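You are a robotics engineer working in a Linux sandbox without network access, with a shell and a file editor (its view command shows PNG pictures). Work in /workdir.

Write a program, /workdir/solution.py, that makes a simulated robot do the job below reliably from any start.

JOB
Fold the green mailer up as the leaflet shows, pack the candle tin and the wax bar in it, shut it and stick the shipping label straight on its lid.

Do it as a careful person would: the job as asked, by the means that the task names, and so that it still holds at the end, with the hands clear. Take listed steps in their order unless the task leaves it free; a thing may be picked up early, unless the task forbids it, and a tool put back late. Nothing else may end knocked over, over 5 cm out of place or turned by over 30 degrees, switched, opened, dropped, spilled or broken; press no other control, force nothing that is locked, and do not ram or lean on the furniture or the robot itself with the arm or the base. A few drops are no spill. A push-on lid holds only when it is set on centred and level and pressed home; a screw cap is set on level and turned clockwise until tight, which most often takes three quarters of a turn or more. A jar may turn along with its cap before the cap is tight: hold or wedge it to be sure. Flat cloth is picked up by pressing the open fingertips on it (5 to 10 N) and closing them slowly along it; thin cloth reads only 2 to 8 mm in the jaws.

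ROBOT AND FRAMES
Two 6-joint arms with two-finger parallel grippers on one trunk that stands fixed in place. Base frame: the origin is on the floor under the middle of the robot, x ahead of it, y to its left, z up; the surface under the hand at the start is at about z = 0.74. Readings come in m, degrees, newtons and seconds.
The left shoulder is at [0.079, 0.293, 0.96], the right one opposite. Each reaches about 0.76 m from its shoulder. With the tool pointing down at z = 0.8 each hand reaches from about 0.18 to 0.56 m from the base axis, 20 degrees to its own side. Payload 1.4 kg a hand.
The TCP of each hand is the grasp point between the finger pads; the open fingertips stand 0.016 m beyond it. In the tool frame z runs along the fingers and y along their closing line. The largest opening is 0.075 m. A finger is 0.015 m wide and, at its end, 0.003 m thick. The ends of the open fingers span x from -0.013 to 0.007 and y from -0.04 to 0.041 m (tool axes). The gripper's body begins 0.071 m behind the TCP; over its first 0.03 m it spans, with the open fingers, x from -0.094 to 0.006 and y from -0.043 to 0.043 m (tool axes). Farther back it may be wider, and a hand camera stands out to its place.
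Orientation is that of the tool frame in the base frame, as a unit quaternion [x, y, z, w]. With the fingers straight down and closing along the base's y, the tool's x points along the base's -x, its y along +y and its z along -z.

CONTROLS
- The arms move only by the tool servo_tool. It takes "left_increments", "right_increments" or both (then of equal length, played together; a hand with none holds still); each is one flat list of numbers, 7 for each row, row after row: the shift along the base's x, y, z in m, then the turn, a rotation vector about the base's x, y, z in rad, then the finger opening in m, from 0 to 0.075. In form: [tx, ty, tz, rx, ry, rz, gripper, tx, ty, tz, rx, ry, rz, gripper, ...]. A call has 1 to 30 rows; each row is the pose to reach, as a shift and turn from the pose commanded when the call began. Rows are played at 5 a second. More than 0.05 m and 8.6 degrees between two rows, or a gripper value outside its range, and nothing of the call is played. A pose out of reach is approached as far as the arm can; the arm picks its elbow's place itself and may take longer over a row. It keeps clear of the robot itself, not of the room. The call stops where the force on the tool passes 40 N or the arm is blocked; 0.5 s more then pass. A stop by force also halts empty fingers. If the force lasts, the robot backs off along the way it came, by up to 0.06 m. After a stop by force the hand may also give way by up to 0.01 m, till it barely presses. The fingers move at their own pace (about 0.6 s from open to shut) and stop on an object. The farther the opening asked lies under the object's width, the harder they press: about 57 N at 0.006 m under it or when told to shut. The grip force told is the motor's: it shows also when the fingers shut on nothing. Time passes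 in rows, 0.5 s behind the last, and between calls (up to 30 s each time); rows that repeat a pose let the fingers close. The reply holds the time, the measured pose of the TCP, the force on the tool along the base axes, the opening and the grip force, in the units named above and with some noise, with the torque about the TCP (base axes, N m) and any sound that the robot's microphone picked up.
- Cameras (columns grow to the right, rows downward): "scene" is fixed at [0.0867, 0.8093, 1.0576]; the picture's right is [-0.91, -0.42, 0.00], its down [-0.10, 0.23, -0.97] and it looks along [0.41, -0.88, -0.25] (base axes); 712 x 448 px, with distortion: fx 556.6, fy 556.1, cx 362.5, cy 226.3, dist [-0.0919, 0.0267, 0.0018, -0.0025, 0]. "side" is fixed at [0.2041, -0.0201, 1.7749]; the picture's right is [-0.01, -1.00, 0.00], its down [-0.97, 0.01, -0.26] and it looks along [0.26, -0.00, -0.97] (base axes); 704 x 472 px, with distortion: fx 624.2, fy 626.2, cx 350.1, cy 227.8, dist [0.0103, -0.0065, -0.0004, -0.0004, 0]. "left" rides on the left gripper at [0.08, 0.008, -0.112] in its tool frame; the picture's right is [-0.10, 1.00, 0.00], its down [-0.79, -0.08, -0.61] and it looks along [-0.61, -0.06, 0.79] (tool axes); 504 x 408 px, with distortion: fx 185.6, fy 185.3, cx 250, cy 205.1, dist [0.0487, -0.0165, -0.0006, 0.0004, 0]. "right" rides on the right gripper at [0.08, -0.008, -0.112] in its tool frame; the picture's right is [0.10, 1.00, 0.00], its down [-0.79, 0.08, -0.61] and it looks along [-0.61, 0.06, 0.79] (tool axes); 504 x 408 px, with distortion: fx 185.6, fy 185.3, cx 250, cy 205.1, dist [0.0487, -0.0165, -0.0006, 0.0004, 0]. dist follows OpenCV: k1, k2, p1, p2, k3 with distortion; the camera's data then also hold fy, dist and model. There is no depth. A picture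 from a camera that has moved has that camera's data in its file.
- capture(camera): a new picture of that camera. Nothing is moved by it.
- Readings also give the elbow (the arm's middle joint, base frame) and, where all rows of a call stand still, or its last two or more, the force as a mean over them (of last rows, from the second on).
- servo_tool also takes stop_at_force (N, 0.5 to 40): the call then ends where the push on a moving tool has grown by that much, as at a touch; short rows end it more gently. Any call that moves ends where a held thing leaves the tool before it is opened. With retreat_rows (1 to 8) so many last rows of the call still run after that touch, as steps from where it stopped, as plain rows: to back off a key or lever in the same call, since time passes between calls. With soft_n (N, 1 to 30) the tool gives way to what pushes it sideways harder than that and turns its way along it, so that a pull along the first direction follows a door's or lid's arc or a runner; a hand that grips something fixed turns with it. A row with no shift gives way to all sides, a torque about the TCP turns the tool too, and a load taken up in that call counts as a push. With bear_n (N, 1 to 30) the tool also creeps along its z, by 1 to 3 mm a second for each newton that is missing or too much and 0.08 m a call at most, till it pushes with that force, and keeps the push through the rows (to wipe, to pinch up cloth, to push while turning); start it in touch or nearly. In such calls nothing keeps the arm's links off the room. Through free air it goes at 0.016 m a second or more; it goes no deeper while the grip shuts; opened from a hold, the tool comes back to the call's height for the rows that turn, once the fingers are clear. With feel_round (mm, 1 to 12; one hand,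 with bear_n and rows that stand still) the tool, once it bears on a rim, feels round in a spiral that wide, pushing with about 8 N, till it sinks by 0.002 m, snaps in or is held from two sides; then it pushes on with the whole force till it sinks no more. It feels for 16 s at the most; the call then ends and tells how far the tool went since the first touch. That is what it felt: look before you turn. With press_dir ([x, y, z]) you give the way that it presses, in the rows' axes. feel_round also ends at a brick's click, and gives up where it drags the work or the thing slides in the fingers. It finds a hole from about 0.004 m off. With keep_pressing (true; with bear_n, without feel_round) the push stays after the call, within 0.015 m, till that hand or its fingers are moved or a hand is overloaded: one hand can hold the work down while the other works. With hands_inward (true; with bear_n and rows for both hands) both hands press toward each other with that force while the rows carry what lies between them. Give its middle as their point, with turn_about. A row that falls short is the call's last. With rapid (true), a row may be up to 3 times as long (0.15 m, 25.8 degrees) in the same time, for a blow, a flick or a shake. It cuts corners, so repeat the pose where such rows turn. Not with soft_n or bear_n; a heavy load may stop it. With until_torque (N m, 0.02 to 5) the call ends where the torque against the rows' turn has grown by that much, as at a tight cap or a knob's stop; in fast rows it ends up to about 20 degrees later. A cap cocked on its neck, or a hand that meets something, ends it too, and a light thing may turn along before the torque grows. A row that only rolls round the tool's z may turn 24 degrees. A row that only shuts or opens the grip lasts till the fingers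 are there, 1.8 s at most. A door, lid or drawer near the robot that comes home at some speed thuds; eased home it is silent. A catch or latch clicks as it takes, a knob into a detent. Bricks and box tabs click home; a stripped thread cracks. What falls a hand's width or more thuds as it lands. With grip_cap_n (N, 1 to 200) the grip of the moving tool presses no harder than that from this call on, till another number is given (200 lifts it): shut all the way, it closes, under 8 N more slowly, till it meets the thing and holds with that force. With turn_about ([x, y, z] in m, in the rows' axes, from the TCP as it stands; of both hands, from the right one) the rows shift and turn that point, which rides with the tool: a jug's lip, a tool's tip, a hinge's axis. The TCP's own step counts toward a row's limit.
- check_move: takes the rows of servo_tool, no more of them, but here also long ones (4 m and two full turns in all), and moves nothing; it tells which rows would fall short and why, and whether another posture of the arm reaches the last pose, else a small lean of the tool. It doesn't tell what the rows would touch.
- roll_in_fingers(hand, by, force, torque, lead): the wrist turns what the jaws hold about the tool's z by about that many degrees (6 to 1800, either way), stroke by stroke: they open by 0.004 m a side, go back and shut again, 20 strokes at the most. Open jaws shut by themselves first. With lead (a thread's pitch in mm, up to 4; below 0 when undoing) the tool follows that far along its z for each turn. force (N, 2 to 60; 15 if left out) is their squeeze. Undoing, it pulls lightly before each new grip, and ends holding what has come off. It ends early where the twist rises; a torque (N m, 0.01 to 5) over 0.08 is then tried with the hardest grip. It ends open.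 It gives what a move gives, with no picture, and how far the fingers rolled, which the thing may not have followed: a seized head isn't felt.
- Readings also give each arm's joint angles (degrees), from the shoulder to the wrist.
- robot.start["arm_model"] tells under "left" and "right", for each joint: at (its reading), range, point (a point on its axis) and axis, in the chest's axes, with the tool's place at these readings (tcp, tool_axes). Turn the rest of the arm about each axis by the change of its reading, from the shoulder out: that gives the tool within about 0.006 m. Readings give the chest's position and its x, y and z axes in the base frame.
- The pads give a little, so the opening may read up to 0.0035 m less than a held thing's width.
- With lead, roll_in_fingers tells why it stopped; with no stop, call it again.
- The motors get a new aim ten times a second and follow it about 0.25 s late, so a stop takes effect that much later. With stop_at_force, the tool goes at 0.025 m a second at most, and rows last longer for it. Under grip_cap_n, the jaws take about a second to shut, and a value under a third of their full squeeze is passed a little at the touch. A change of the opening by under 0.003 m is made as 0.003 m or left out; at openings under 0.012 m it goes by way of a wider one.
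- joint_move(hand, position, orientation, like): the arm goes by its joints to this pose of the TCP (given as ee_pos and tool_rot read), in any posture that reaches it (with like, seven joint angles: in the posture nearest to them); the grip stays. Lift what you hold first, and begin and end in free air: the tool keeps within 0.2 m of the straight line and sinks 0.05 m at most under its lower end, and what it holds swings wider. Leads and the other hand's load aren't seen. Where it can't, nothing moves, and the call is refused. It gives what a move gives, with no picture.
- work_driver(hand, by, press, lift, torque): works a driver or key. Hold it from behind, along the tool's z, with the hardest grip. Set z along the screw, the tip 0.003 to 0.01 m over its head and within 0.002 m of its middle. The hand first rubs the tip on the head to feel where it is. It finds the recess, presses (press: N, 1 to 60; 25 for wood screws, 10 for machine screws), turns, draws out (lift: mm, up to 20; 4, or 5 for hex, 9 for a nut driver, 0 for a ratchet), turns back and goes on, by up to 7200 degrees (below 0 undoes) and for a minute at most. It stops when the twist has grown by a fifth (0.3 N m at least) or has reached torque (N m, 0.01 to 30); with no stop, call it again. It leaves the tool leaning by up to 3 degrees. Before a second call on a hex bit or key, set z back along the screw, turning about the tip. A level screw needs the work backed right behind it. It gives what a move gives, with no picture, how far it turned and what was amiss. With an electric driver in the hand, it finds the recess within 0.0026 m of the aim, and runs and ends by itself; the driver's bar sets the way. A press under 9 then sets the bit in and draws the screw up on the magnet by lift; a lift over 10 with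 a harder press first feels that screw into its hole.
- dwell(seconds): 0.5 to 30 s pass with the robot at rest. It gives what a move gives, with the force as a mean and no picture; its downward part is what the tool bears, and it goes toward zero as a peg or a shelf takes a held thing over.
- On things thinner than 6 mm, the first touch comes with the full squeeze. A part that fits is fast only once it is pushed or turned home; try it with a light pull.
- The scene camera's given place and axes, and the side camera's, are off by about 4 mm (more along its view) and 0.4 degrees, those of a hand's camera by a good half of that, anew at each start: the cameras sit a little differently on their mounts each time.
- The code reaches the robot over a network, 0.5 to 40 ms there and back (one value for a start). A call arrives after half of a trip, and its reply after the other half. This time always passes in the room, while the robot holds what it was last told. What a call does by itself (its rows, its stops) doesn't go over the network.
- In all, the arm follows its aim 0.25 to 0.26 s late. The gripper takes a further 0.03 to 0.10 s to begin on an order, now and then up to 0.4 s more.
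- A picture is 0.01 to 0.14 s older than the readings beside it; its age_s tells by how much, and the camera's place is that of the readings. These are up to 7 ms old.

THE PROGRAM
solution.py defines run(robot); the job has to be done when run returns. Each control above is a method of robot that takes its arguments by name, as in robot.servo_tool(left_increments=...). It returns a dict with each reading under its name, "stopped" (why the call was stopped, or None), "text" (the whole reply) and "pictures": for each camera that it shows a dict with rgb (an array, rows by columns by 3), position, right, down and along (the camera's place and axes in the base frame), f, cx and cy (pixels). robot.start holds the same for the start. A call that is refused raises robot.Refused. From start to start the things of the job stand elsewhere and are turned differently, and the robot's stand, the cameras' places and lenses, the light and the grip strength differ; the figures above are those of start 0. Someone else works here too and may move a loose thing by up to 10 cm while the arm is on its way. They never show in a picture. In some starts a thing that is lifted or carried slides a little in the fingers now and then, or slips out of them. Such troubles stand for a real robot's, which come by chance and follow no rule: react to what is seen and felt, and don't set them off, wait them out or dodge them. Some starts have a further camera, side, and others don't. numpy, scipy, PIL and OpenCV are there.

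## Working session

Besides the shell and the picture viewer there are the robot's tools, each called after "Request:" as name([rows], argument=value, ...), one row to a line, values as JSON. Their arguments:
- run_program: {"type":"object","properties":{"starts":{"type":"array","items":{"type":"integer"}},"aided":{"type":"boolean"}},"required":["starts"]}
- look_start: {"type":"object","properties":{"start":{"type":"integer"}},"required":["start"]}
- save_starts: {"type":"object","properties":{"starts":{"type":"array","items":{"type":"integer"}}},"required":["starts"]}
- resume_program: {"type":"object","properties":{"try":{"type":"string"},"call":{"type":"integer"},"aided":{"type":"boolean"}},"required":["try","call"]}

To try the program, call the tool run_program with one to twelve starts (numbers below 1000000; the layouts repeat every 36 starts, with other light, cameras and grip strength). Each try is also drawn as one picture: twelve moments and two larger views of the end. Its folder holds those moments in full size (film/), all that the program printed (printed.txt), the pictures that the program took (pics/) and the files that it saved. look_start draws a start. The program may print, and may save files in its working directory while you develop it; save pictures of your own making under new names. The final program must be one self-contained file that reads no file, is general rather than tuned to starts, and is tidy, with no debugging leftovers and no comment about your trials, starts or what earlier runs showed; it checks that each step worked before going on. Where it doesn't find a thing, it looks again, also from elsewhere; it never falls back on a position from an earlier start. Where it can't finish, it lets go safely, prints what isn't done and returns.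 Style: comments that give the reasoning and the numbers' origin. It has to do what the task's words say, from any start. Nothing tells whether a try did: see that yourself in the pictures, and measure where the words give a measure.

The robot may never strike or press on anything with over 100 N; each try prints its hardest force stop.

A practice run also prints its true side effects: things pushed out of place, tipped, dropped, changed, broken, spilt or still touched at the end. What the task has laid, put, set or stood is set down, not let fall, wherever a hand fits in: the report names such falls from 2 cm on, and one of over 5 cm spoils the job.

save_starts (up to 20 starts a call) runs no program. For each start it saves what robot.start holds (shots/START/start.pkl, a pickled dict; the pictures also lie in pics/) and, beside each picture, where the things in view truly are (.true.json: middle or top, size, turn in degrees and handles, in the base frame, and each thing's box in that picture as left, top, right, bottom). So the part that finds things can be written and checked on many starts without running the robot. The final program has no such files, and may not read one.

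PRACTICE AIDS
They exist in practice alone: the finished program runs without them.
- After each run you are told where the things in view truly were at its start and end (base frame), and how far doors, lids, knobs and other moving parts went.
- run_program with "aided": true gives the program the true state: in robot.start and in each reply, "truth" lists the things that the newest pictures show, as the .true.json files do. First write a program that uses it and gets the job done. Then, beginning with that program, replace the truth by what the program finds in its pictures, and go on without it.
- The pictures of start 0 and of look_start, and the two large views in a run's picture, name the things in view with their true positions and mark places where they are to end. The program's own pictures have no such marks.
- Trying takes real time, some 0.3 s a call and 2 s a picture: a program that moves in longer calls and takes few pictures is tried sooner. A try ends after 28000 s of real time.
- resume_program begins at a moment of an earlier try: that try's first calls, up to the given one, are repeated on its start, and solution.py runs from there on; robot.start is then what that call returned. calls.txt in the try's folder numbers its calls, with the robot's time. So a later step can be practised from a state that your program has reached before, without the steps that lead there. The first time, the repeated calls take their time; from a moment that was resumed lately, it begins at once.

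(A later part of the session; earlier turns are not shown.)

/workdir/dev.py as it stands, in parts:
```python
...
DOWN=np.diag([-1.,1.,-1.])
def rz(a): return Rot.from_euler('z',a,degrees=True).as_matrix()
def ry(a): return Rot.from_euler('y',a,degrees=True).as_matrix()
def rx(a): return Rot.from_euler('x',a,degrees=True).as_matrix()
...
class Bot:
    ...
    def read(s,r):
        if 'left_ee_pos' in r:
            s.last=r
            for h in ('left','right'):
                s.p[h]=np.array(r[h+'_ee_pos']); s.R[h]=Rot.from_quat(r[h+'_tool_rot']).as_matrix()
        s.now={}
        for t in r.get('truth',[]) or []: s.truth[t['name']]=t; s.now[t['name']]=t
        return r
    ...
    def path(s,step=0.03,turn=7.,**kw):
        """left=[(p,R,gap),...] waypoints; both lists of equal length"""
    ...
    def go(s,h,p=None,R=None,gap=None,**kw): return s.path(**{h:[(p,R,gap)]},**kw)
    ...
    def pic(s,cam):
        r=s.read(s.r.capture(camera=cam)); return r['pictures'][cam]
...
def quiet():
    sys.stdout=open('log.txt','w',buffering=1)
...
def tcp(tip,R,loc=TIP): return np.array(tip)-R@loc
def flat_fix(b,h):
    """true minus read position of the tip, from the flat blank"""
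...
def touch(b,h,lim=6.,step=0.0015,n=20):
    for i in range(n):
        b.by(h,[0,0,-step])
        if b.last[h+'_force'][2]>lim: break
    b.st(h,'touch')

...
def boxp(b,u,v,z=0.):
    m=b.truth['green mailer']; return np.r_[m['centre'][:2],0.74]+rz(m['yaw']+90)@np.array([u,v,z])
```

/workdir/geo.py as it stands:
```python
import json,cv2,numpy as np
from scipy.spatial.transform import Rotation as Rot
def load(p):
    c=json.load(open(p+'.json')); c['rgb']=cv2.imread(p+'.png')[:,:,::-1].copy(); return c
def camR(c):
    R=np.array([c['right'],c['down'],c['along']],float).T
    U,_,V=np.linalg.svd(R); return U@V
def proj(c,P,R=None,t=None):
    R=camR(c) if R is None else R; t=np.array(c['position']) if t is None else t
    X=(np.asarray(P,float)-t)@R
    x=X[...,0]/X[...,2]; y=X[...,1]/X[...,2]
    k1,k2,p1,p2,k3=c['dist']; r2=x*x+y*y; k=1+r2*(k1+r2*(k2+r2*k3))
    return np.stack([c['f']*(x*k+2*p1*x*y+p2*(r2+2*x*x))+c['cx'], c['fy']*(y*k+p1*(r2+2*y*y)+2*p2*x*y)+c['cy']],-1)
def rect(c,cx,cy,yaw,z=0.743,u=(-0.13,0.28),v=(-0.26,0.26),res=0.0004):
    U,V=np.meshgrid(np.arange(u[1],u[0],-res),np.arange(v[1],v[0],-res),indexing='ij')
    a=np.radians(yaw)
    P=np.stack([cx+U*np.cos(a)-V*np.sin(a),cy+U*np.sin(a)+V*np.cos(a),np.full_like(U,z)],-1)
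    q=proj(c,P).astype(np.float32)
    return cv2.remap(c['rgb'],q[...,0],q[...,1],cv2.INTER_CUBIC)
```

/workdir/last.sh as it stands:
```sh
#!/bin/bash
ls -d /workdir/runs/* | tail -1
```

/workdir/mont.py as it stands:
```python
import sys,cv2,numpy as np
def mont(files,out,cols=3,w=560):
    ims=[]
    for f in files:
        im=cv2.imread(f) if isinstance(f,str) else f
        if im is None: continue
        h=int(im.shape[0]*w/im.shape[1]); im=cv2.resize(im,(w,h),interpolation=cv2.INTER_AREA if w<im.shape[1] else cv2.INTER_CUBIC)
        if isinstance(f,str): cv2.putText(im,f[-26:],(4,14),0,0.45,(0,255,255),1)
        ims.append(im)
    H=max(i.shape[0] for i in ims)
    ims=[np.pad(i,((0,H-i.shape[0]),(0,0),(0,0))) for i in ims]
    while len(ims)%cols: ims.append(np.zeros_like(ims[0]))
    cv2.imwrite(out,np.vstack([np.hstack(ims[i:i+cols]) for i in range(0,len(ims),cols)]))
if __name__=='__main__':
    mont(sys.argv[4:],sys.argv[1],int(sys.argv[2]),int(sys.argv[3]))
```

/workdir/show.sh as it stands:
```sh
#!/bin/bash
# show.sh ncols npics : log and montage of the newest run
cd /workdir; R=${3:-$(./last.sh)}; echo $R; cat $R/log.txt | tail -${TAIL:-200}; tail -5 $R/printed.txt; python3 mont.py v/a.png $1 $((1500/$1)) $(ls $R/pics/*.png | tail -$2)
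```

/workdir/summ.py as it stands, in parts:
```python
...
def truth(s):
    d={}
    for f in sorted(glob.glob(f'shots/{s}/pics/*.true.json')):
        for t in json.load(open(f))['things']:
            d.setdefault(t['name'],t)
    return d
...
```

View /workdir/v/m1.png

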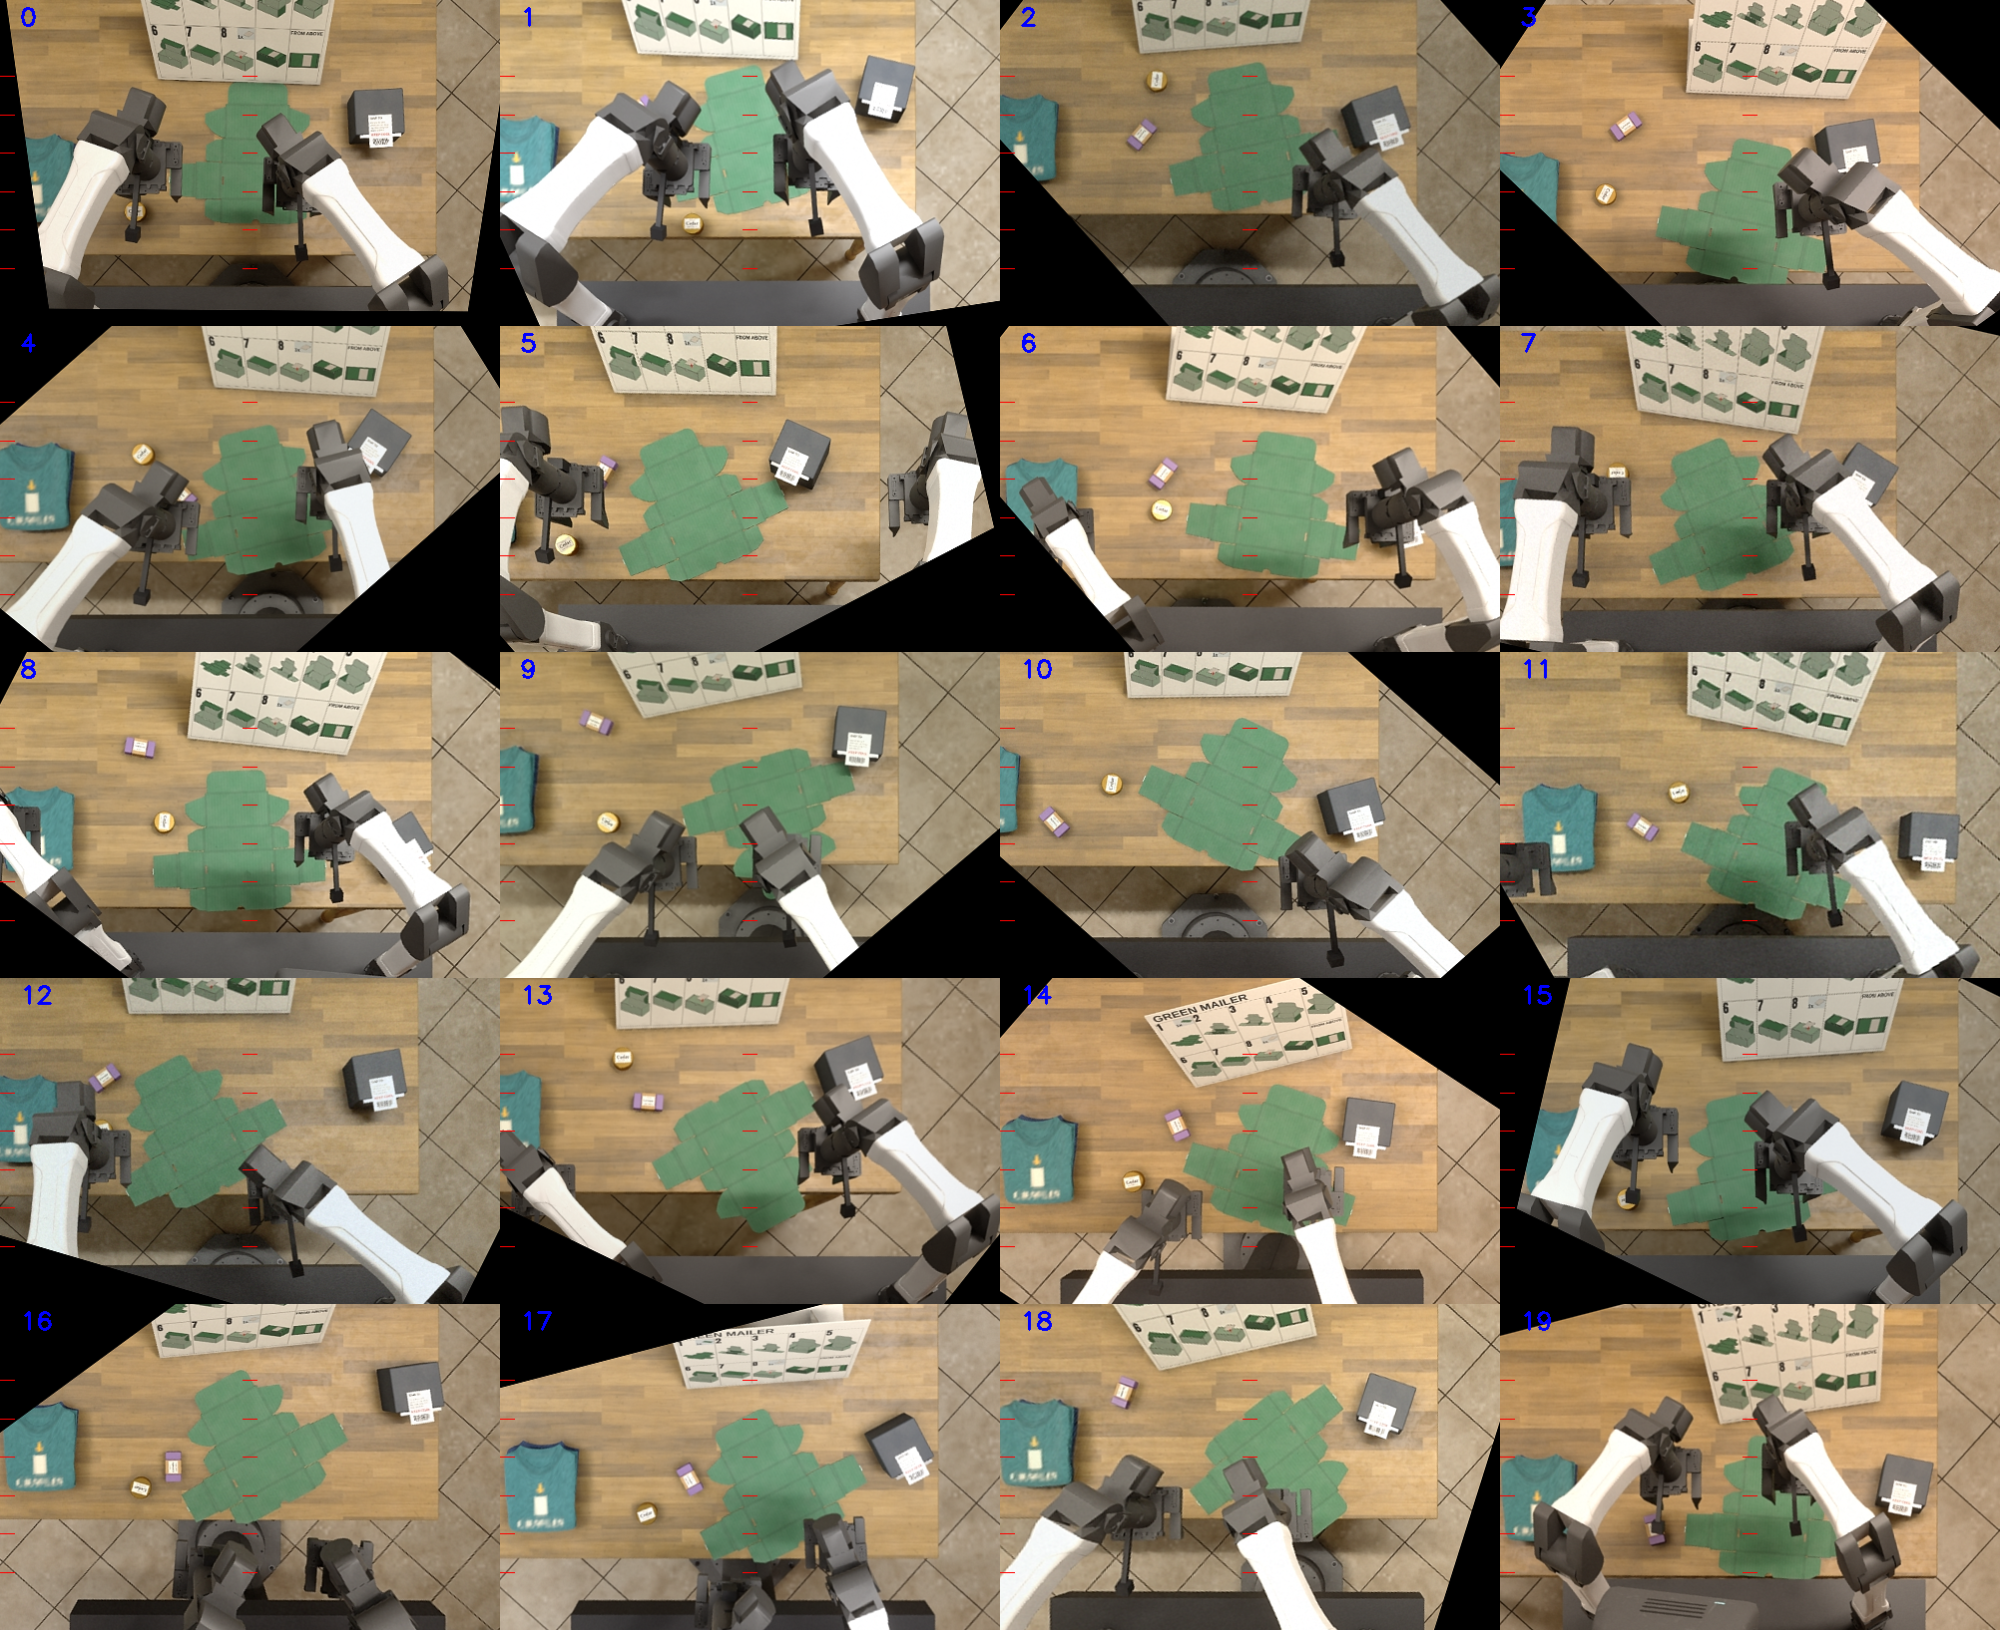

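View /workdir/v/m2.png

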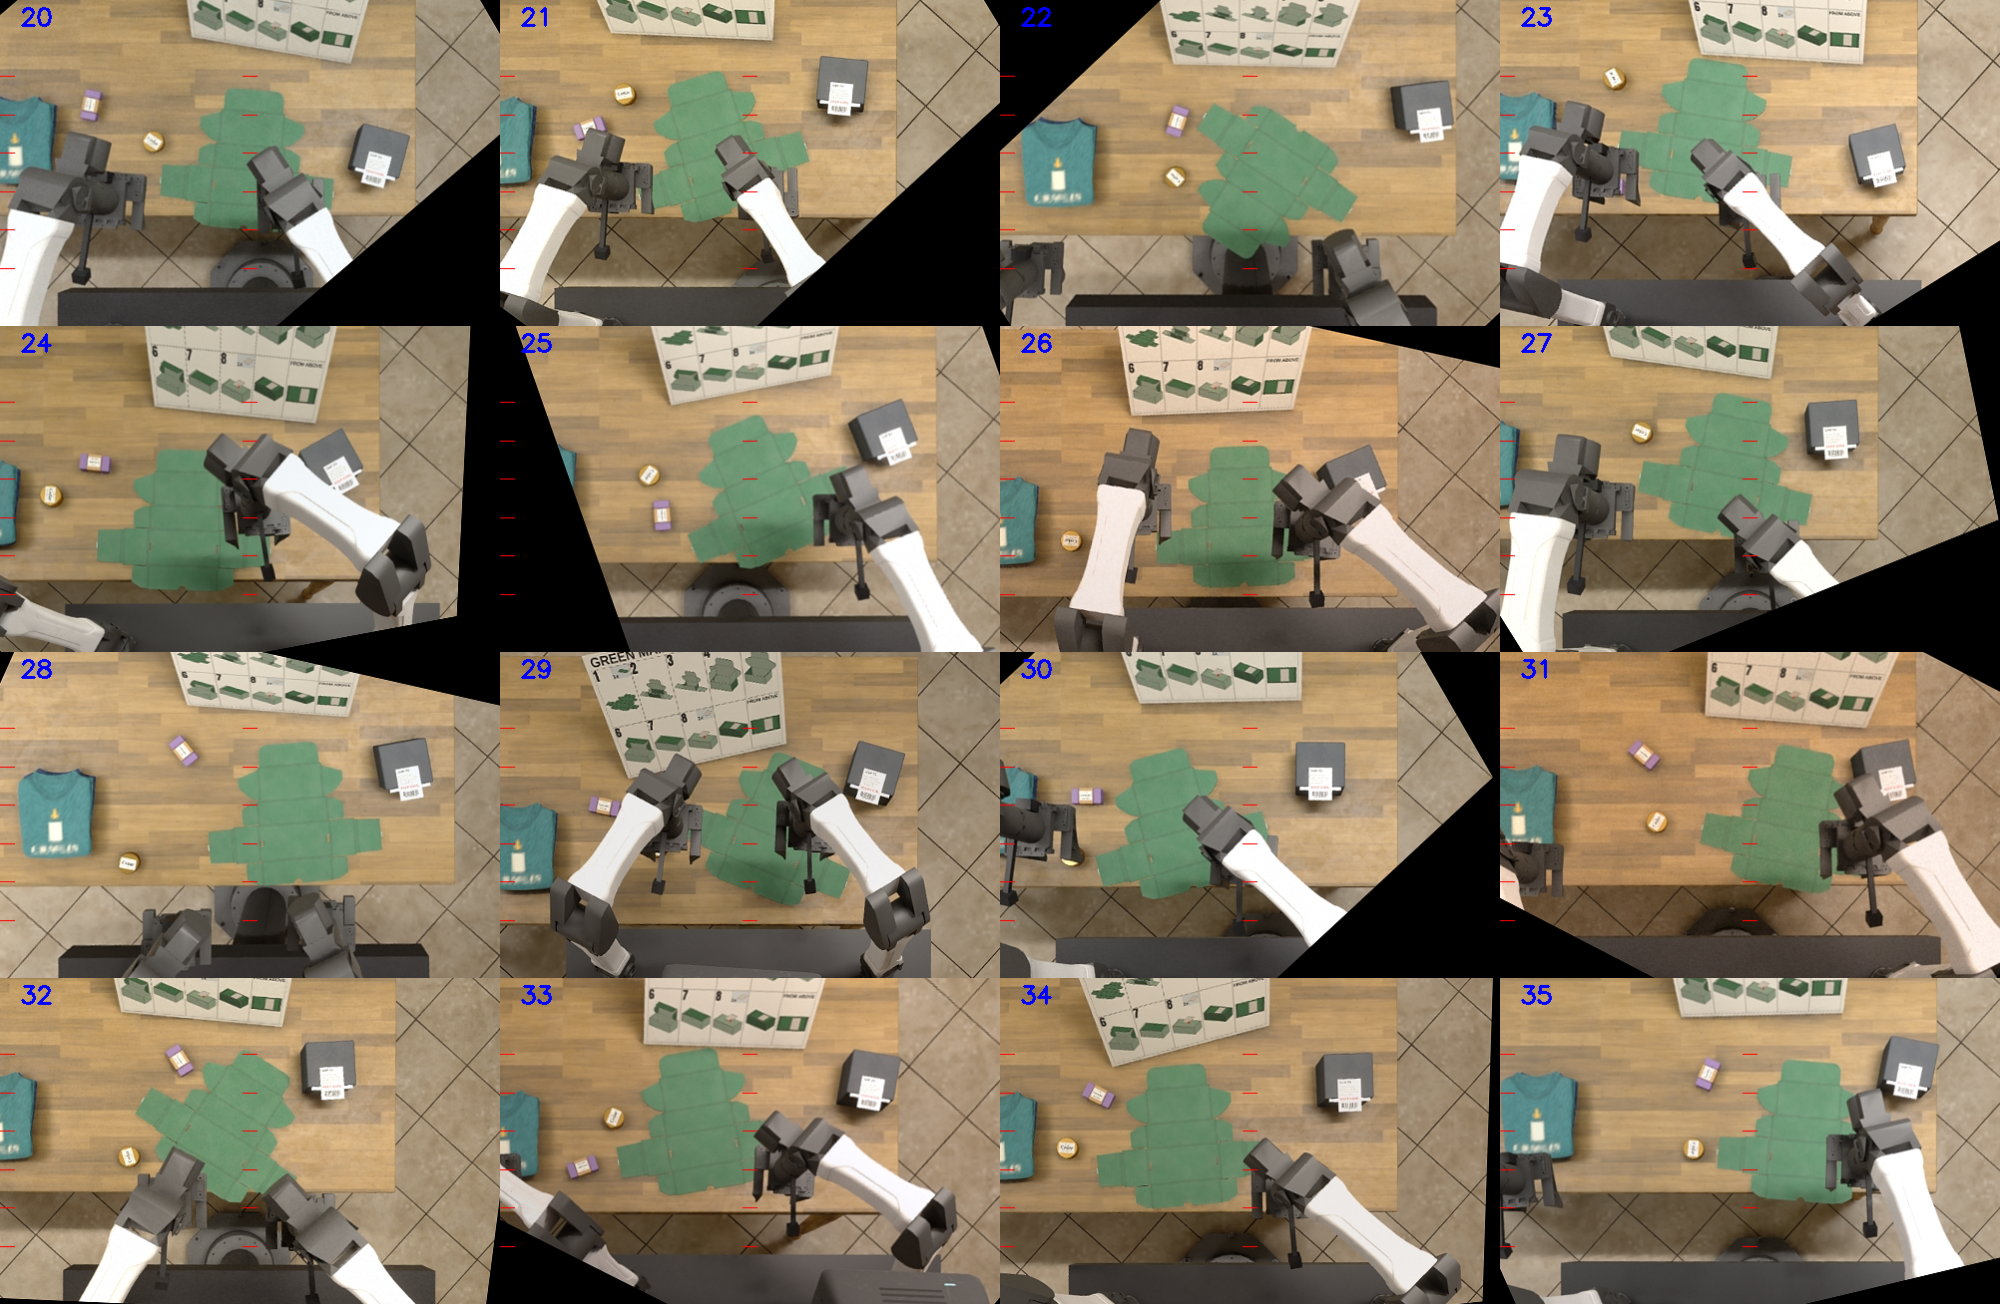

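```bash
cd /workdir; cat kin0.py; python3 - <<'E'
import pickle,numpy as np
st=pickle.load(open('shots/0/start.pkl','rb'))
print(st.keys())
am=st['arm_model']
for h in am:
    print(h, am[h] if not isinstance(am[h],dict) else '')
    if isinstance(am[h],dict):
        for k,v in am[h].items():
            if isinstance(v,list) and isinstance(v[0],dict):
                for j in v: print('  ',j)
            else: print('  ',k,v)
E
```

```text
import numpy as np,pickle,sys
from geo import *
np.set_printoptions(precision=2,suppress=True,linewidth=170)
IDX=[0,1,3,4,5,6]
def fk(m,q):
    R=np.eye(3);t=np.zeros(3);ax=[];pt=[]
    for j in IDX:
        a=R@np.array(m['axis'][j]);a/=np.linalg.norm(a);p=R@np.array(m['point'][j])+t
        ax.append(a);pt.append(p+[0,0,0.96])
        D=Rot.from_rotvec(a*np.radians(q[j]-m['at'][j])).as_matrix()
        R=D@R;t=D@(t-p)+p
    return R@np.array(m['tcp'])+t+[0,0,0.96],R@np.array(m['tool_axes']).T,np.array(ax),np.array(pt)
if __name__=='__main__':
  for run in sys.argv[1:]:
    am,out=pickle.load(open(f'runs/{run}/fit.pkl','rb'))
    for h in('left','right'):
        D=[o for o in out if o[0]==h]
        for model in ('off','off+grav','off+grav+back','off+grav+back+cyc'):
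            A=[];y=[];W=[];T=[];qp=None;E=[]
            for _,c,l,R,t,C,n,e in D:
                q=np.array(l[h+'_joint angles']);p,Rt,ax,pt=fk(am[h],q)
                E.append(p-l[h+'_ee_pos'])
                t0=np.array(c['position'])
                J=np.vstack([np.cross(ax,t0-pt).T,ax.T])
                com=p+Rt@[-0.04,0,-0.12]
                tau=np.einsum('ij,ij->i',ax,np.cross(com-pt,[0,0,-1]))
                sg=np.sign(q-(qp if qp is not None else q))[IDX];qp=q
                cols=[J,np.kron(np.eye(2),Rt)*np.r_[[0.1]*3,[0.2]*3],np.r_[np.eye(3),np.zeros((3,3))]*0.03]
                if 'grav' in model: cols+=[J*tau*5,J*np.sign(tau)*0.5]
                if 'back' in model: cols.append(J*sg*0.5)
                if 'cyc' in model: cols+=[J*np.sin(np.radians(q[IDX])),J*np.cos(np.radians(q[IDX]))]
                A.append(np.hstack(cols));y.append(np.r_[t-t0,Rot.from_matrix(R@camR(c).T).as_rotvec()])
                W.append(np.linalg.inv(np.linalg.cholesky(C+np.diag([3e-4]*3+[1e-3]*3)**2)))
                d=p-t0;T.append(np.c_[np.eye(3),-np.cross(np.eye(3),d)*-1*-1*-1].copy());T[-1][:,3:]=np.cross(np.eye(3),d).T
            def solve(ii):
                M=np.vstack([W[i]@A[i] for i in ii]+[np.eye(A[0].shape[1])/0.02]);b=np.r_[np.concatenate([W[i]@y[i] for i in ii]),np.zeros(A[0].shape[1])]
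                return np.linalg.lstsq(M,b,rcond=None)[0]
            N=len(A);x=solve(range(N))
            r=np.array([(lambda e:np.r_[T[i]@e*1000,np.degrees(e[3:])])(y[i]-A[i]@solve([k for k in range(N) if k!=i])) for i in range(N)])
            print(run,h,model,'LOO rms',np.sqrt((r**2).mean(0)))
            if model=='off+grav+back': print(np.degrees(x[:6]),x[6:9]*100,np.degrees(x[9:12])*.2,'\n grav',np.degrees(x[15:21])*5,'sg',np.degrees(x[21:27])*.5,'back',np.degrees(x[27:33])*.5)
        print('fk err',np.abs(E).max(0)*1000)
dict_keys(['stopped', 'text', 'time', 'left_ee_pos', 'left_tool_rot', 'left_force', 'left_torque', 'left_finger_gap', 'left_grip_force', 'left_joint angles', 'left_elbow', 'right_ee_pos', 'right_tool_rot', 'right_force', 'right_torque', 'right_finger_gap', 'right_grip_force', 'right_joint angles', 'right_elbow', 'chest position', 'chest axes', 'pictures', 'arm_model'])
left 
   at [19.36, 18.02, 0.0, 89.05, 72.42, 90.19, 18.75]
   range [[-148.0, 173.0], [-88.0, 118.0], [0.0, 0.0], [2.0, 175.0], [-88.0, 88.0], [2.0, 178.0], [-118.0, 118.0]]
   point [[0.06, 0.3, -0.0409], [0.0789, 0.2933, 0.0], [0.0789, 0.2933, 0.0], [0.1559, 0.2663, 0.2511], [0.3935, 0.1828, 0.2365], [0.4314, 0.1695, 0.1629], [0.3945, 0.1826, 0.1272]]
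   axis [[0.0, 0.0, -1.0], [0.3316, 0.9434, 0.0], [0.0, 0.0, 0.0], [0.3316, 0.9434, 0.0], [0.3316, 0.9434, 0.0], [0.9434, -0.3315, 0.009], [-0.0096, -0.0001, 1.0]]
   slides [False, False, False, False, False, False, False]
   tcp [0.3517, 0.1831, -0.0042]
   tool_axes [[-0.9999, 0.0106, -0.0096], [0.0106, 0.9999, 0.0002], [0.0096, 0.0001, -1.0]]
right 
   at [34.06, 21.02, 0.0, 84.96, 73.56, 90.04, 33.56]
   range [[-148.0, 173.0], [-88.0, 118.0], [0.0, 0.0], [2.0, 175.0], [-88.0, 88.0], [2.0, 178.0], [-118.0, 118.0]]
   point [[0.06, -0.3, -0.0409], [0.0766, -0.2888, 0.0], [0.0766, -0.2888, 0.0], [0.155, -0.2357, 0.2464], [0.3638, -0.0946, 0.2367], [0.3971, -0.0721, 0.163], [0.3646, -0.0941, 0.1274]]
   axis [[0.0, 0.0, 1.0], [-0.5601, 0.8284, 0.0], [0.0, 0.0, 0.0], [-0.5601, 0.8284, 0.0], [-0.5601, 0.8284, 0.0], [-0.8284, -0.56, -0.0081], [0.0071, 0.004, -1.0]]
   slides [False, False, False, False, False, False, False]
   tcp [0.3215, -0.094, -0.0039]
   tool_axes [[-0.9999, -0.0086, -0.0071], [-0.0087, 1.0, 0.0039], [0.0071, 0.004, -1.0]]
```

```bash
cd /workdir; cat > solution.py <<'E'
import sys; sys.path.insert(0,'/workdir')
from dev import *
def run(robot):
    quiet()
    b=Bot(robot); h='right'
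    RL=rx(10)@rz(-30)@DOWN
    RL=rx(-10)@rz(-30)@DOWN
    b.path(left=[(boxp(b,0.035,0.075,0.15),RL,0.003)],right=[(boxp(b,-0.14,-0.13,0.15),rz(60)@DOWN,0.07)])
    b.go('left',tcp(boxp(b,0.03,0.075,0.004),RL))
    touch(b,'left',16)
    RR=ry(-25)@rz(90)@DOWN
    b.go(h,tcp(boxp(b,-0.135,-0.05,0.03),RR),RR,0.0)
    d=flat_fix(b,h)
    def P(u,z): return tcp(boxp(b,u,-0.05,z),RR)-d
    b.go(h,P(-0.125,-0.02)); b.go(h,P(-0.100,-0.018),step=0.005);b.st(h,'under')
    def at(t,r=0.055): t=np.radians(t); return P(-0.046-r*np.cos(t)-0.003*np.sin(t),r*np.sin(t))
    prev=-10
    for a in (10,20,30,45,60,75,90,105,120,135):
        b.path(right=[(at(t),) for t in np.linspace(prev,a,5)]); b.st(h,'push%d'%a)
        prev=a-45
        b.path(right=[(at(t),) for t in np.linspace(a,max(prev,-10),5)]); b.st(h,'   back')
        prev=max(prev,-10)
        if a in (45,90): b.pic('scene')
    for i in range(3):
        b.read(robot.dwell(seconds=10)); b.st(h,'wait')
    b.pic(h);b.pic('scene');b.st(h,'back')
E
```

```text
(no output)
```

Request:
run_program(starts=[20], aided=true)

```text
start 20: the program ran to its end; ended at 78 s after 43 calls; force stops 0; side effects: sp mailer is still touched; sp mailer left side is still touched; picture: runs/014_start20/film.png
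truly, at the start (base frame, m): green mailer middle [0.415, 0.004, 0.741], turned -95.0 degrees; candle tin middle [0.532, 0.243, 0.75], turned -123.0 degrees; green mailer inside top [0.419, 0.003, 0.743], turned -95.0 degrees; wax bar middle [0.627, 0.405, 0.749], turned 169.0 degrees; shipping label middle [0.454, -0.318, 0.815], turned -105.0 degrees; green mailer right front ear middle [0.329, -0.1, 0.741], turned to -0.0 degrees (shut 90.0, open 0.0); green mailer right outer wall middle [0.404, -0.121, 0.741], turned to -0.0 degrees (shut 90.0, open 0.0); green mailer right wall top middle [0.401, -0.156, 0.741], turned to -0.0 degrees (shut 90.0, open 0.0); green mailer right inner wall middle [0.399, -0.19, 0.741], turned to -0.0 degrees (shut 90.0, open 0.0); green mailer front wall middle [0.337, 0.01, 0.741], turned to -0.0 degrees (shut 90.0, open 0.0); green mailer left front ear middle [0.348, 0.12, 0.741], turned to -0.0 degrees (shut 90.0, open 0.0); green mailer left inner wall middle [0.431, 0.197, 0.741], turned to -0.0 degrees (shut 90.0, open 0.0); green mailer left wall top middle [0.428, 0.163, 0.741], turned to -0.0 degrees (shut 90.0, open 0.0); green mailer right back ear middle [0.482, -0.113, 0.741], turned to 0.0 degrees (shut 90.0, open 0.0); green mailer left outer wall middle [0.425, 0.128, 0.741], turned to -0.0 degrees (shut 90.0, open 0.0); green mailer back wall middle [0.493, -0.003, 0.741], turned to -0.0 degrees (shut 90.0, open 0.0)
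truly, at the end (base frame, m): green mailer middle [0.444, -0.008, 0.742], turned -77.0 degrees; candle tin middle [0.532, 0.243, 0.75], turned -123.0 degrees; green mailer inside top [0.448, -0.008, 0.743], turned -77.0 degrees; wax bar middle [0.627, 0.405, 0.749], turned 169.0 degrees; shipping label middle [0.454, -0.318, 0.815], turned -105.0 degrees; green mailer left outer wall middle [0.416, 0.113, 0.741], turned to 0.0 degrees (shut 90.0, open 0.0); green mailer left back ear middle [0.494, 0.116, 0.742], turned to 0.6 degrees (shut 90.0, open 0.0); green mailer left wall top middle [0.409, 0.147, 0.742], turned to 0.0 degrees (shut 90.0, open 0.0); green mailer front wall middle [0.369, -0.026, 0.742], turned to -0.0 degrees (shut 90.0, open 0.0); green mailer right front ear middle [0.394, -0.133, 0.742], turned to 0.0 degrees (shut 90.0, open 0.0); green mailer back wall middle [0.521, 0.009, 0.742], turned to -0.0 degrees (shut 90.0, open 0.0); green mailer left front ear middle [0.345, 0.082, 0.742], turned to 0.7 degrees (shut 90.0, open 0.0); green mailer left inner wall middle [0.401, 0.18, 0.742], turned to 0.0 degrees (shut 90.0, open 0.0); green mailer right outer wall middle [0.472, -0.13, 0.742], turned to 0.4 degrees (shut 90.0, open 0.0); green mailer left lid wing middle [0.571, 0.128, 0.742], turned to 0.9 degrees (shut 90.0, open 0.0); green mailer right wall top middle [0.48, -0.164, 0.742], turned to -0.3 degrees (shut 90.0, open 0.0)
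truly, parts that move: green mailer right front ear turns from 90 (shut) to 0 (open) degrees: -0 at the start, -0 to -0 on the way, 0 at the end; green mailer right outer wall turns from 90 (shut) to 0 (open) degrees: -0 at the start, -0 to 0.4 on the way, 0.4 at the end; green mailer right wall top turns from 90 (shut) to 0 (open) degrees: -0 at the start, -0.3 to -0 on the way, -0.3 at the end; green mailer right inner wall turns from 90 (shut) to 0 (open) degrees: -0 at the start, -0 to -0 on the way, -0 at the end; green mailer front wall turns from 90 (shut) to 0 (open) degrees: -0 at the start, -0 to 9.2 on the way, -0 at the end; green mailer left front ear turns from 90 (shut) to 0 (open) degrees: -0 at the start, -0 to 5.8 on the way, 0.7 at the end; green mailer left inner wall turns from 90 (shut) to 0 (open) degrees: -0 at the start, -0 to -0 on the way, 0 at the end; green mailer left wall top turns from 90 (shut) to 0 (open) degrees: -0 at the start, -0 to -0 on the way, 0 at the end
```

```bash
cd /workdir; ./show.sh 2 4
```

```text
/workdir/runs/014_start20
touch l 10.3 [449.4  79.9 757.8] e [-2.   1.  11.5] rot [0.3 0.7 0.5] F [-2.4, 2.1, 17.4] g 1.8 0.0  |415 4 741 y-95 t0
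fix right 198 0.14 [ 2.3764 -7.6374 -2.4974] [-1.9234  0.976   0.6197]
under r 15.8 [296.6 -34.2 738. ] e [-5.3 -3.7 -1. ] rot [-0.4  1.1 -0.9] F [-5.3, -4.1, 2.5] g 0.0 36.6  |416 3 741 y-94 t0
push10 r 17.3 [298.8 -34.9 761.6] e [-4.1 -2.7 -4.9] rot [-0.2  1.2 -0.7] F [-1.4, -1.3, -4.8] g 0.0 36.6  B=0.5 F=5.4 Lbe=5.2 Lfe=4.7 Lwing=3.6 Lout=5.7 |418 3 751 y-93 t6
   back r 18.9 [300.4 -39.1 746.9] e [-6.3 -5.  -0.5] rot [-0.8  1.6 -0.6] F [-2.5, -0.7, 1.8] g 0.0 36.7  F=3.8 Lbe=1.4 Lfe=1.4 Lwing=1.4 Lout=0.9 |419 1 742 y-92 t1
push20 r 20.4 [304.2 -40.4 770.8] e [-5.3 -2.5 -5. ] rot [-0.1  1.3 -0.7] F [-1.7, 0.0, -3.7] g 0.0 36.1  B=0.7 F=6.6 Lbe=6.4 Lfe=5.8 Lwing=4.2 Lout=7.1 |421 1 753 y-91 t7
   back r 21.9 [304.6 -43.9 746.7] e [-6.8 -4.3 -0.7] rot [-0.8  1.7 -0.4] F [-3.1, -0.6, 3.7] g 0.0 36.6  Lbe=1.4 Lfe=1.4 Lwing=1.4 Lout=0.8 |423 -1 742 y-90 t0
push30 r 23.4 [311.7 -47.3 778.3] e [-7.  -3.9 -6.2] rot [-0.4  1.7 -0.7] F [-1.9, 0.3, -4.5] g 0.0 36.4  B=1.3 F=7.9 Lbe=7.1 Lfe=4.5 Lwing=5.1 Lout=7.8 |426 -1 755 y-88 t8
   back r 24.9 [313.3 -51.2 747.4] e [-5.7 -4.4 -0. ] rot [-0.9  1.6 -0.3] F [-2.7, -1.9, 3.6] g 0.0 36.0  Lbe=1.4 Lfe=1.4 Lwing=1.4 Lout=0.7 |429 -3 742 y-86 t0
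push45 r 26.4 [326.9 -57.8 788.9] e [-9.6 -6.5 -7. ] rot [-1.1  2.2 -0.7] F [-2.7, -0.4, -5.5] g 0.0 36.4  B=2.5 F=9.2 Lbe=8.7 Lfe=1.7 Lwing=7.3 Lout=9.5 |436 -4 759 y-82 t10
   back r 28.0 [331.2 -62.8 758.5] e [-2.6 -2.9  1.5] rot [-0.5  1.   0.1] F [-0.2, 0.2, 1.6] g 0.0 36.8  Lbe=0.6 Lfe=0.7 Lwing=0.9 Rout=0.4 |443 -8 742 y-78 t0
push60 r 29.5 [369.9 -62.9 802.5] e [ 0.1  2.2 -2.1] rot [ 0.8 -0.2 -0.5] F [-0.1, 0.4, -2.9] g 0.0 36.5  Lbe=0.6 Lfe=0.7 Lwing=0.9 Rout=0.4 |445 -8 742 y-77 t0
   back r 31.0 [348.5 -72.7 772.6] e [-1.3 -1.1  1.4] rot [-0.4  0.9  0.7] F [0.8, -0.1, 0.6] g 0.0 36.2  Lbe=0.6 Lfe=0.7 Lwing=0.9 Rout=0.4 |445 -8 742 y-77 t0
push75 r 32.5 [387.7 -61.8 812.3] e [2.1 1.5 2.2] rot [ 0.9 -0.9 -0.6] F [-2.8, -3.1, 1.4] g 0.0 36.4  Lbe=0.6 Lfe=0.7 Lwing=0.9 Rout=0.4 Rtop=-0.3 |445 -8 742 y-77 t0
   back r 34.0 [353.2 -71.2 785.6] e [-1.2 -0.7  1.1] rot [-0.4  0.8  0.7] F [1.8, -0.5, 1.3] g 0.0 36.9  Lbe=0.6 Lfe=0.7 Lwing=0.9 Rout=0.4 |445 -8 742 y-77 t0
push90 r 35.6 [400.8 -58.9 814.1] e [1.4 1.2 2.1] rot [ 0.7 -0.9 -0.7] F [-3.5, -2.9, 1.7] g 0.0 36.0  Lbe=0.6 Lfe=0.7 Lwing=0.9 Rout=0.4 Rtop=-0.3 |445 -8 742 y-77 t0
   back r 37.1 [360.6 -71.  793.8] e [-1.7 -2.3 -2.1] rot [-0.8  1.2  0.7] F [2.7, 2.2, -2.4] g 0.0 36.7  Lbe=0.6 Lfe=0.7 Lwing=0.9 Rout=0.4 Rtop=-0.3 |445 -8 742 y-77 t0
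push105 r 38.6 [415.1 -55.9 811.9] e [1.8 1.  1.8] rot [ 0.7 -0.8 -0.7] F [-2.5, -2.9, 0.8] g 0.0 36.7  Lbe=0.6 Lfe=0.7 Lwing=0.9 Rout=0.4 Rtop=-0.3 |445 -8 742 y-77 t0
   back r 40.1 [371.2 -67.6 802.2] e [-1.8 -1.4 -2.4] rot [-0.6  1.2  0.7] F [3.0, 3.8, -1.7] g 0.0 35.9  Lbe=0.6 Lfe=0.7 Lwing=0.9 Rout=0.4 Rtop=-0.3 |445 -8 742 y-77 t0
push120 r 41.6 [427.4 -53.6 806.4] e [0.8 0.2 1.8] rot [ 0.4 -0.7 -0.7] F [-3.8, -2.2, 1.5] g 0.0 36.0  Lbe=0.6 Lfe=0.7 Lwing=0.9 Rout=0.4 Rtop=-0.3 |445 -8 742 y-77 t0
   back r 43.2 [383.4 -65.3 806.9] e [-2.2 -2.  -3.2] rot [-0.6  1.1  0.7] F [2.7, 2.7, -2.7] g 0.0 36.1  Lbe=0.6 Lfe=0.7 Lwing=0.9 Rout=0.4 Rtop=-0.3 |445 -8 742 y-77 t0
push135 r 44.7 [439.3 -52.  797.8] e [ 1.2 -0.8  1.9] rot [ 0.3 -0.7 -0.5] F [-3.7, -2.9, 0.2] g 0.0 36.7  Lbe=0.6 Lfe=0.7 Rout=0.4 Rtop=-0.3 |445 -8 742 y-77 t0
   back r 46.2 [398.1 -61.7 809.8] e [-1.3 -1.6 -2.2] rot [-0.4  0.9  0.8] F [2.4, 3.0, -1.6] g 0.0 36.7  Lbe=0.6 Lfe=0.7 Lwing=0.9 Rout=0.4 Rtop=-0.3 |445 -8 742 y-77 t0
wait r 56.7 [397.8 -61.8 810.1] e [-1.6 -1.7 -1.9] rot [-0.4  0.9  0.7] F [2.0, 1.1, -1.3] g 0.0 36.4  Lbe=0.6 Lfe=0.7 Lwing=0.9 Rout=0.4 Rtop=-0.3 |445 -8 742 y-77 t0
wait r 67.2 [397.6 -61.9 810.2] e [-1.8 -1.8 -1.8] rot [-0.3  0.8  0.6] F [1.3, 2.3, -1.3] g 0.0 36.4  Lbe=0.6 Lfe=0.7 Lwing=0.9 Rout=0.4 Rtop=-0.3 |444 -8 742 y-77 t0
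wait r 77.7 [397.8 -61.8 810.6] e [-1.6 -1.7 -1.4] rot [-0.3  0.7  0.6] F [0.6, 1.1, -0.5] g 0.0 36.4  Lbe=0.6 Lfe=0.7 Lwing=0.9 Rout=0.4 Rtop=-0.3 |444 -8 742 y-77 t0
back r 77.7 [397.8 -61.8 810.6] e [-1.6 -1.7 -1.4] rot [-0.3  0.7  0.6] F [0.6, 1.1, -0.5] g 0.0 36.4  Lbe=0.6 Lfe=0.7 Lwing=0.9 Rout=0.4 Rtop=-0.3 |444 -8 742 y-77 t0
```

View /workdir/v/a.png

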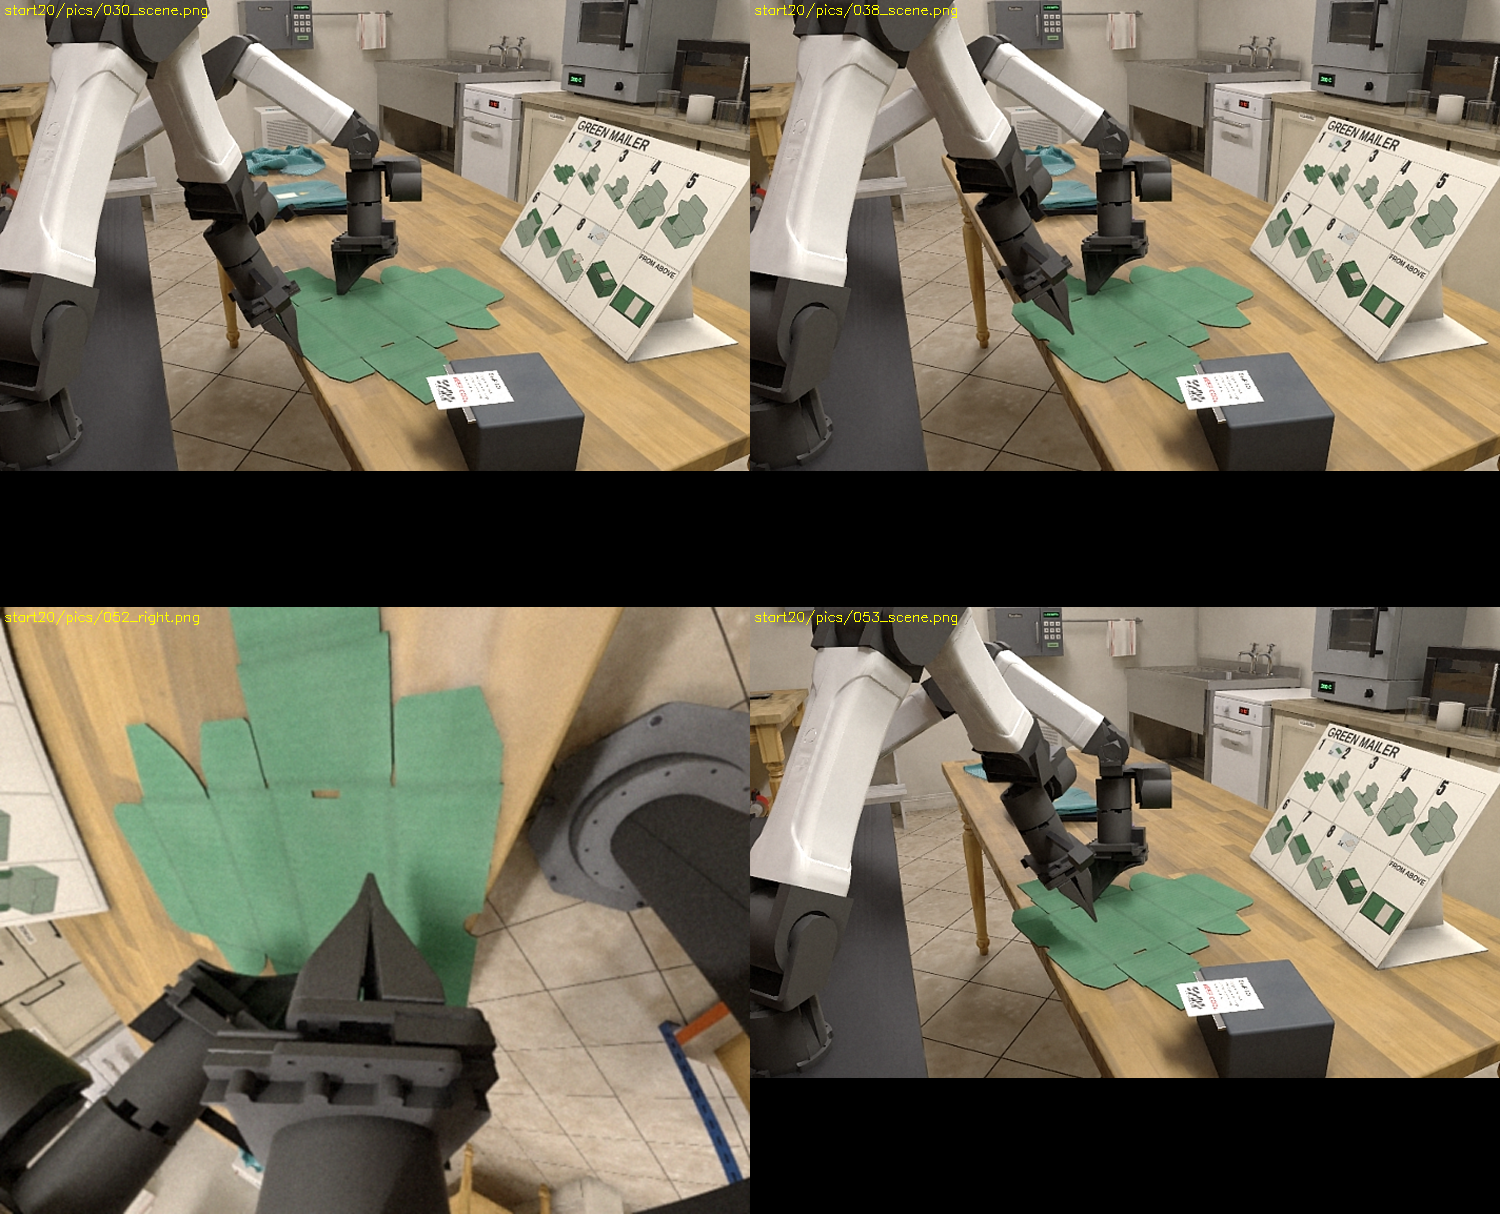

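```bash
cd /workdir; cat > solution.py <<'E'
import sys; sys.path.insert(0,'/workdir')
from dev import *
def run(robot):
    quiet()
    b=Bot(robot); h='right'
    m=b.truth['green mailer']; Y=rz(m['yaw']+90); C=boxp(b,-0.046,-0.05,0.0015)
    def RR(t): return Y@ry(t-90)@rz(90)@DOWN
    L=0.0635; D=0.024
    def pose(t,tt,G,dr=0):
        R=RR(tt); loc=np.array([0,G/2,0.016-D])
        if (R@loc)[0]>(R@loc*[1,1,1]-2*R[:,1]*G/2)[0]: loc[1]*=-1
        e=C+Y@ry(t)@np.array([-L-dr,0,-0.0015])
        return (e-R@loc-d,R,G)
    d=np.zeros(3)
    b.path(left=[([0.35,0.33,0.95],DOWN,0.003)],right=[(boxp(b,-0.12,-0.13,0.15),rz(60)@DOWN,0.07)])
    p,R,G=pose(0,45,0.04)
    b.go(h,p+[-0.04,0,0.06],R,G)
    d=flat_fix(b,h)
    p,R,G=pose(0,45,0.04)
    b.go(h,p+[-0.04,0,-0.003]); b.go(h,p+[-0.004,0,-0.003],step=0.01); b.st(h,'in')
    b.pic('scene')
    b.path(right=[pose(t,45,max(0.004,0.006+D*np.tan(np.radians(45-t)))) for t in np.arange(5,46,4)]); b.st(h,'45')
    b.go(h,gap=0.0); b.st(h,'shut')
    b.pic('scene')
    prev=45
    for a in (45,60,75,90,105,120,135):
        b.path(right=[pose(t,t,0.003)[:2]+(0.0,) for t in np.linspace(prev,a,6)]); b.st(h,'push%d'%a)
        if a in (90,120): b.pic('scene')
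        c=b.cp[h].copy()
        b.go(h,c+b.cR[h][:,1]*0.0,gap=0.07); b.st(h,'   open')
        b.go(h,c,gap=0.0); prev=a
    b.go(h,c,gap=0.07); b.go(h,c-b.cR[h][:,2]*0.05); b.st(h,'free')
    for i in range(3):
        b.read(robot.dwell(seconds=10)); b.st(h,'wait')
    b.pic(h);b.pic('scene');b.st(h,'back')
E
```

```text
(no output)
```

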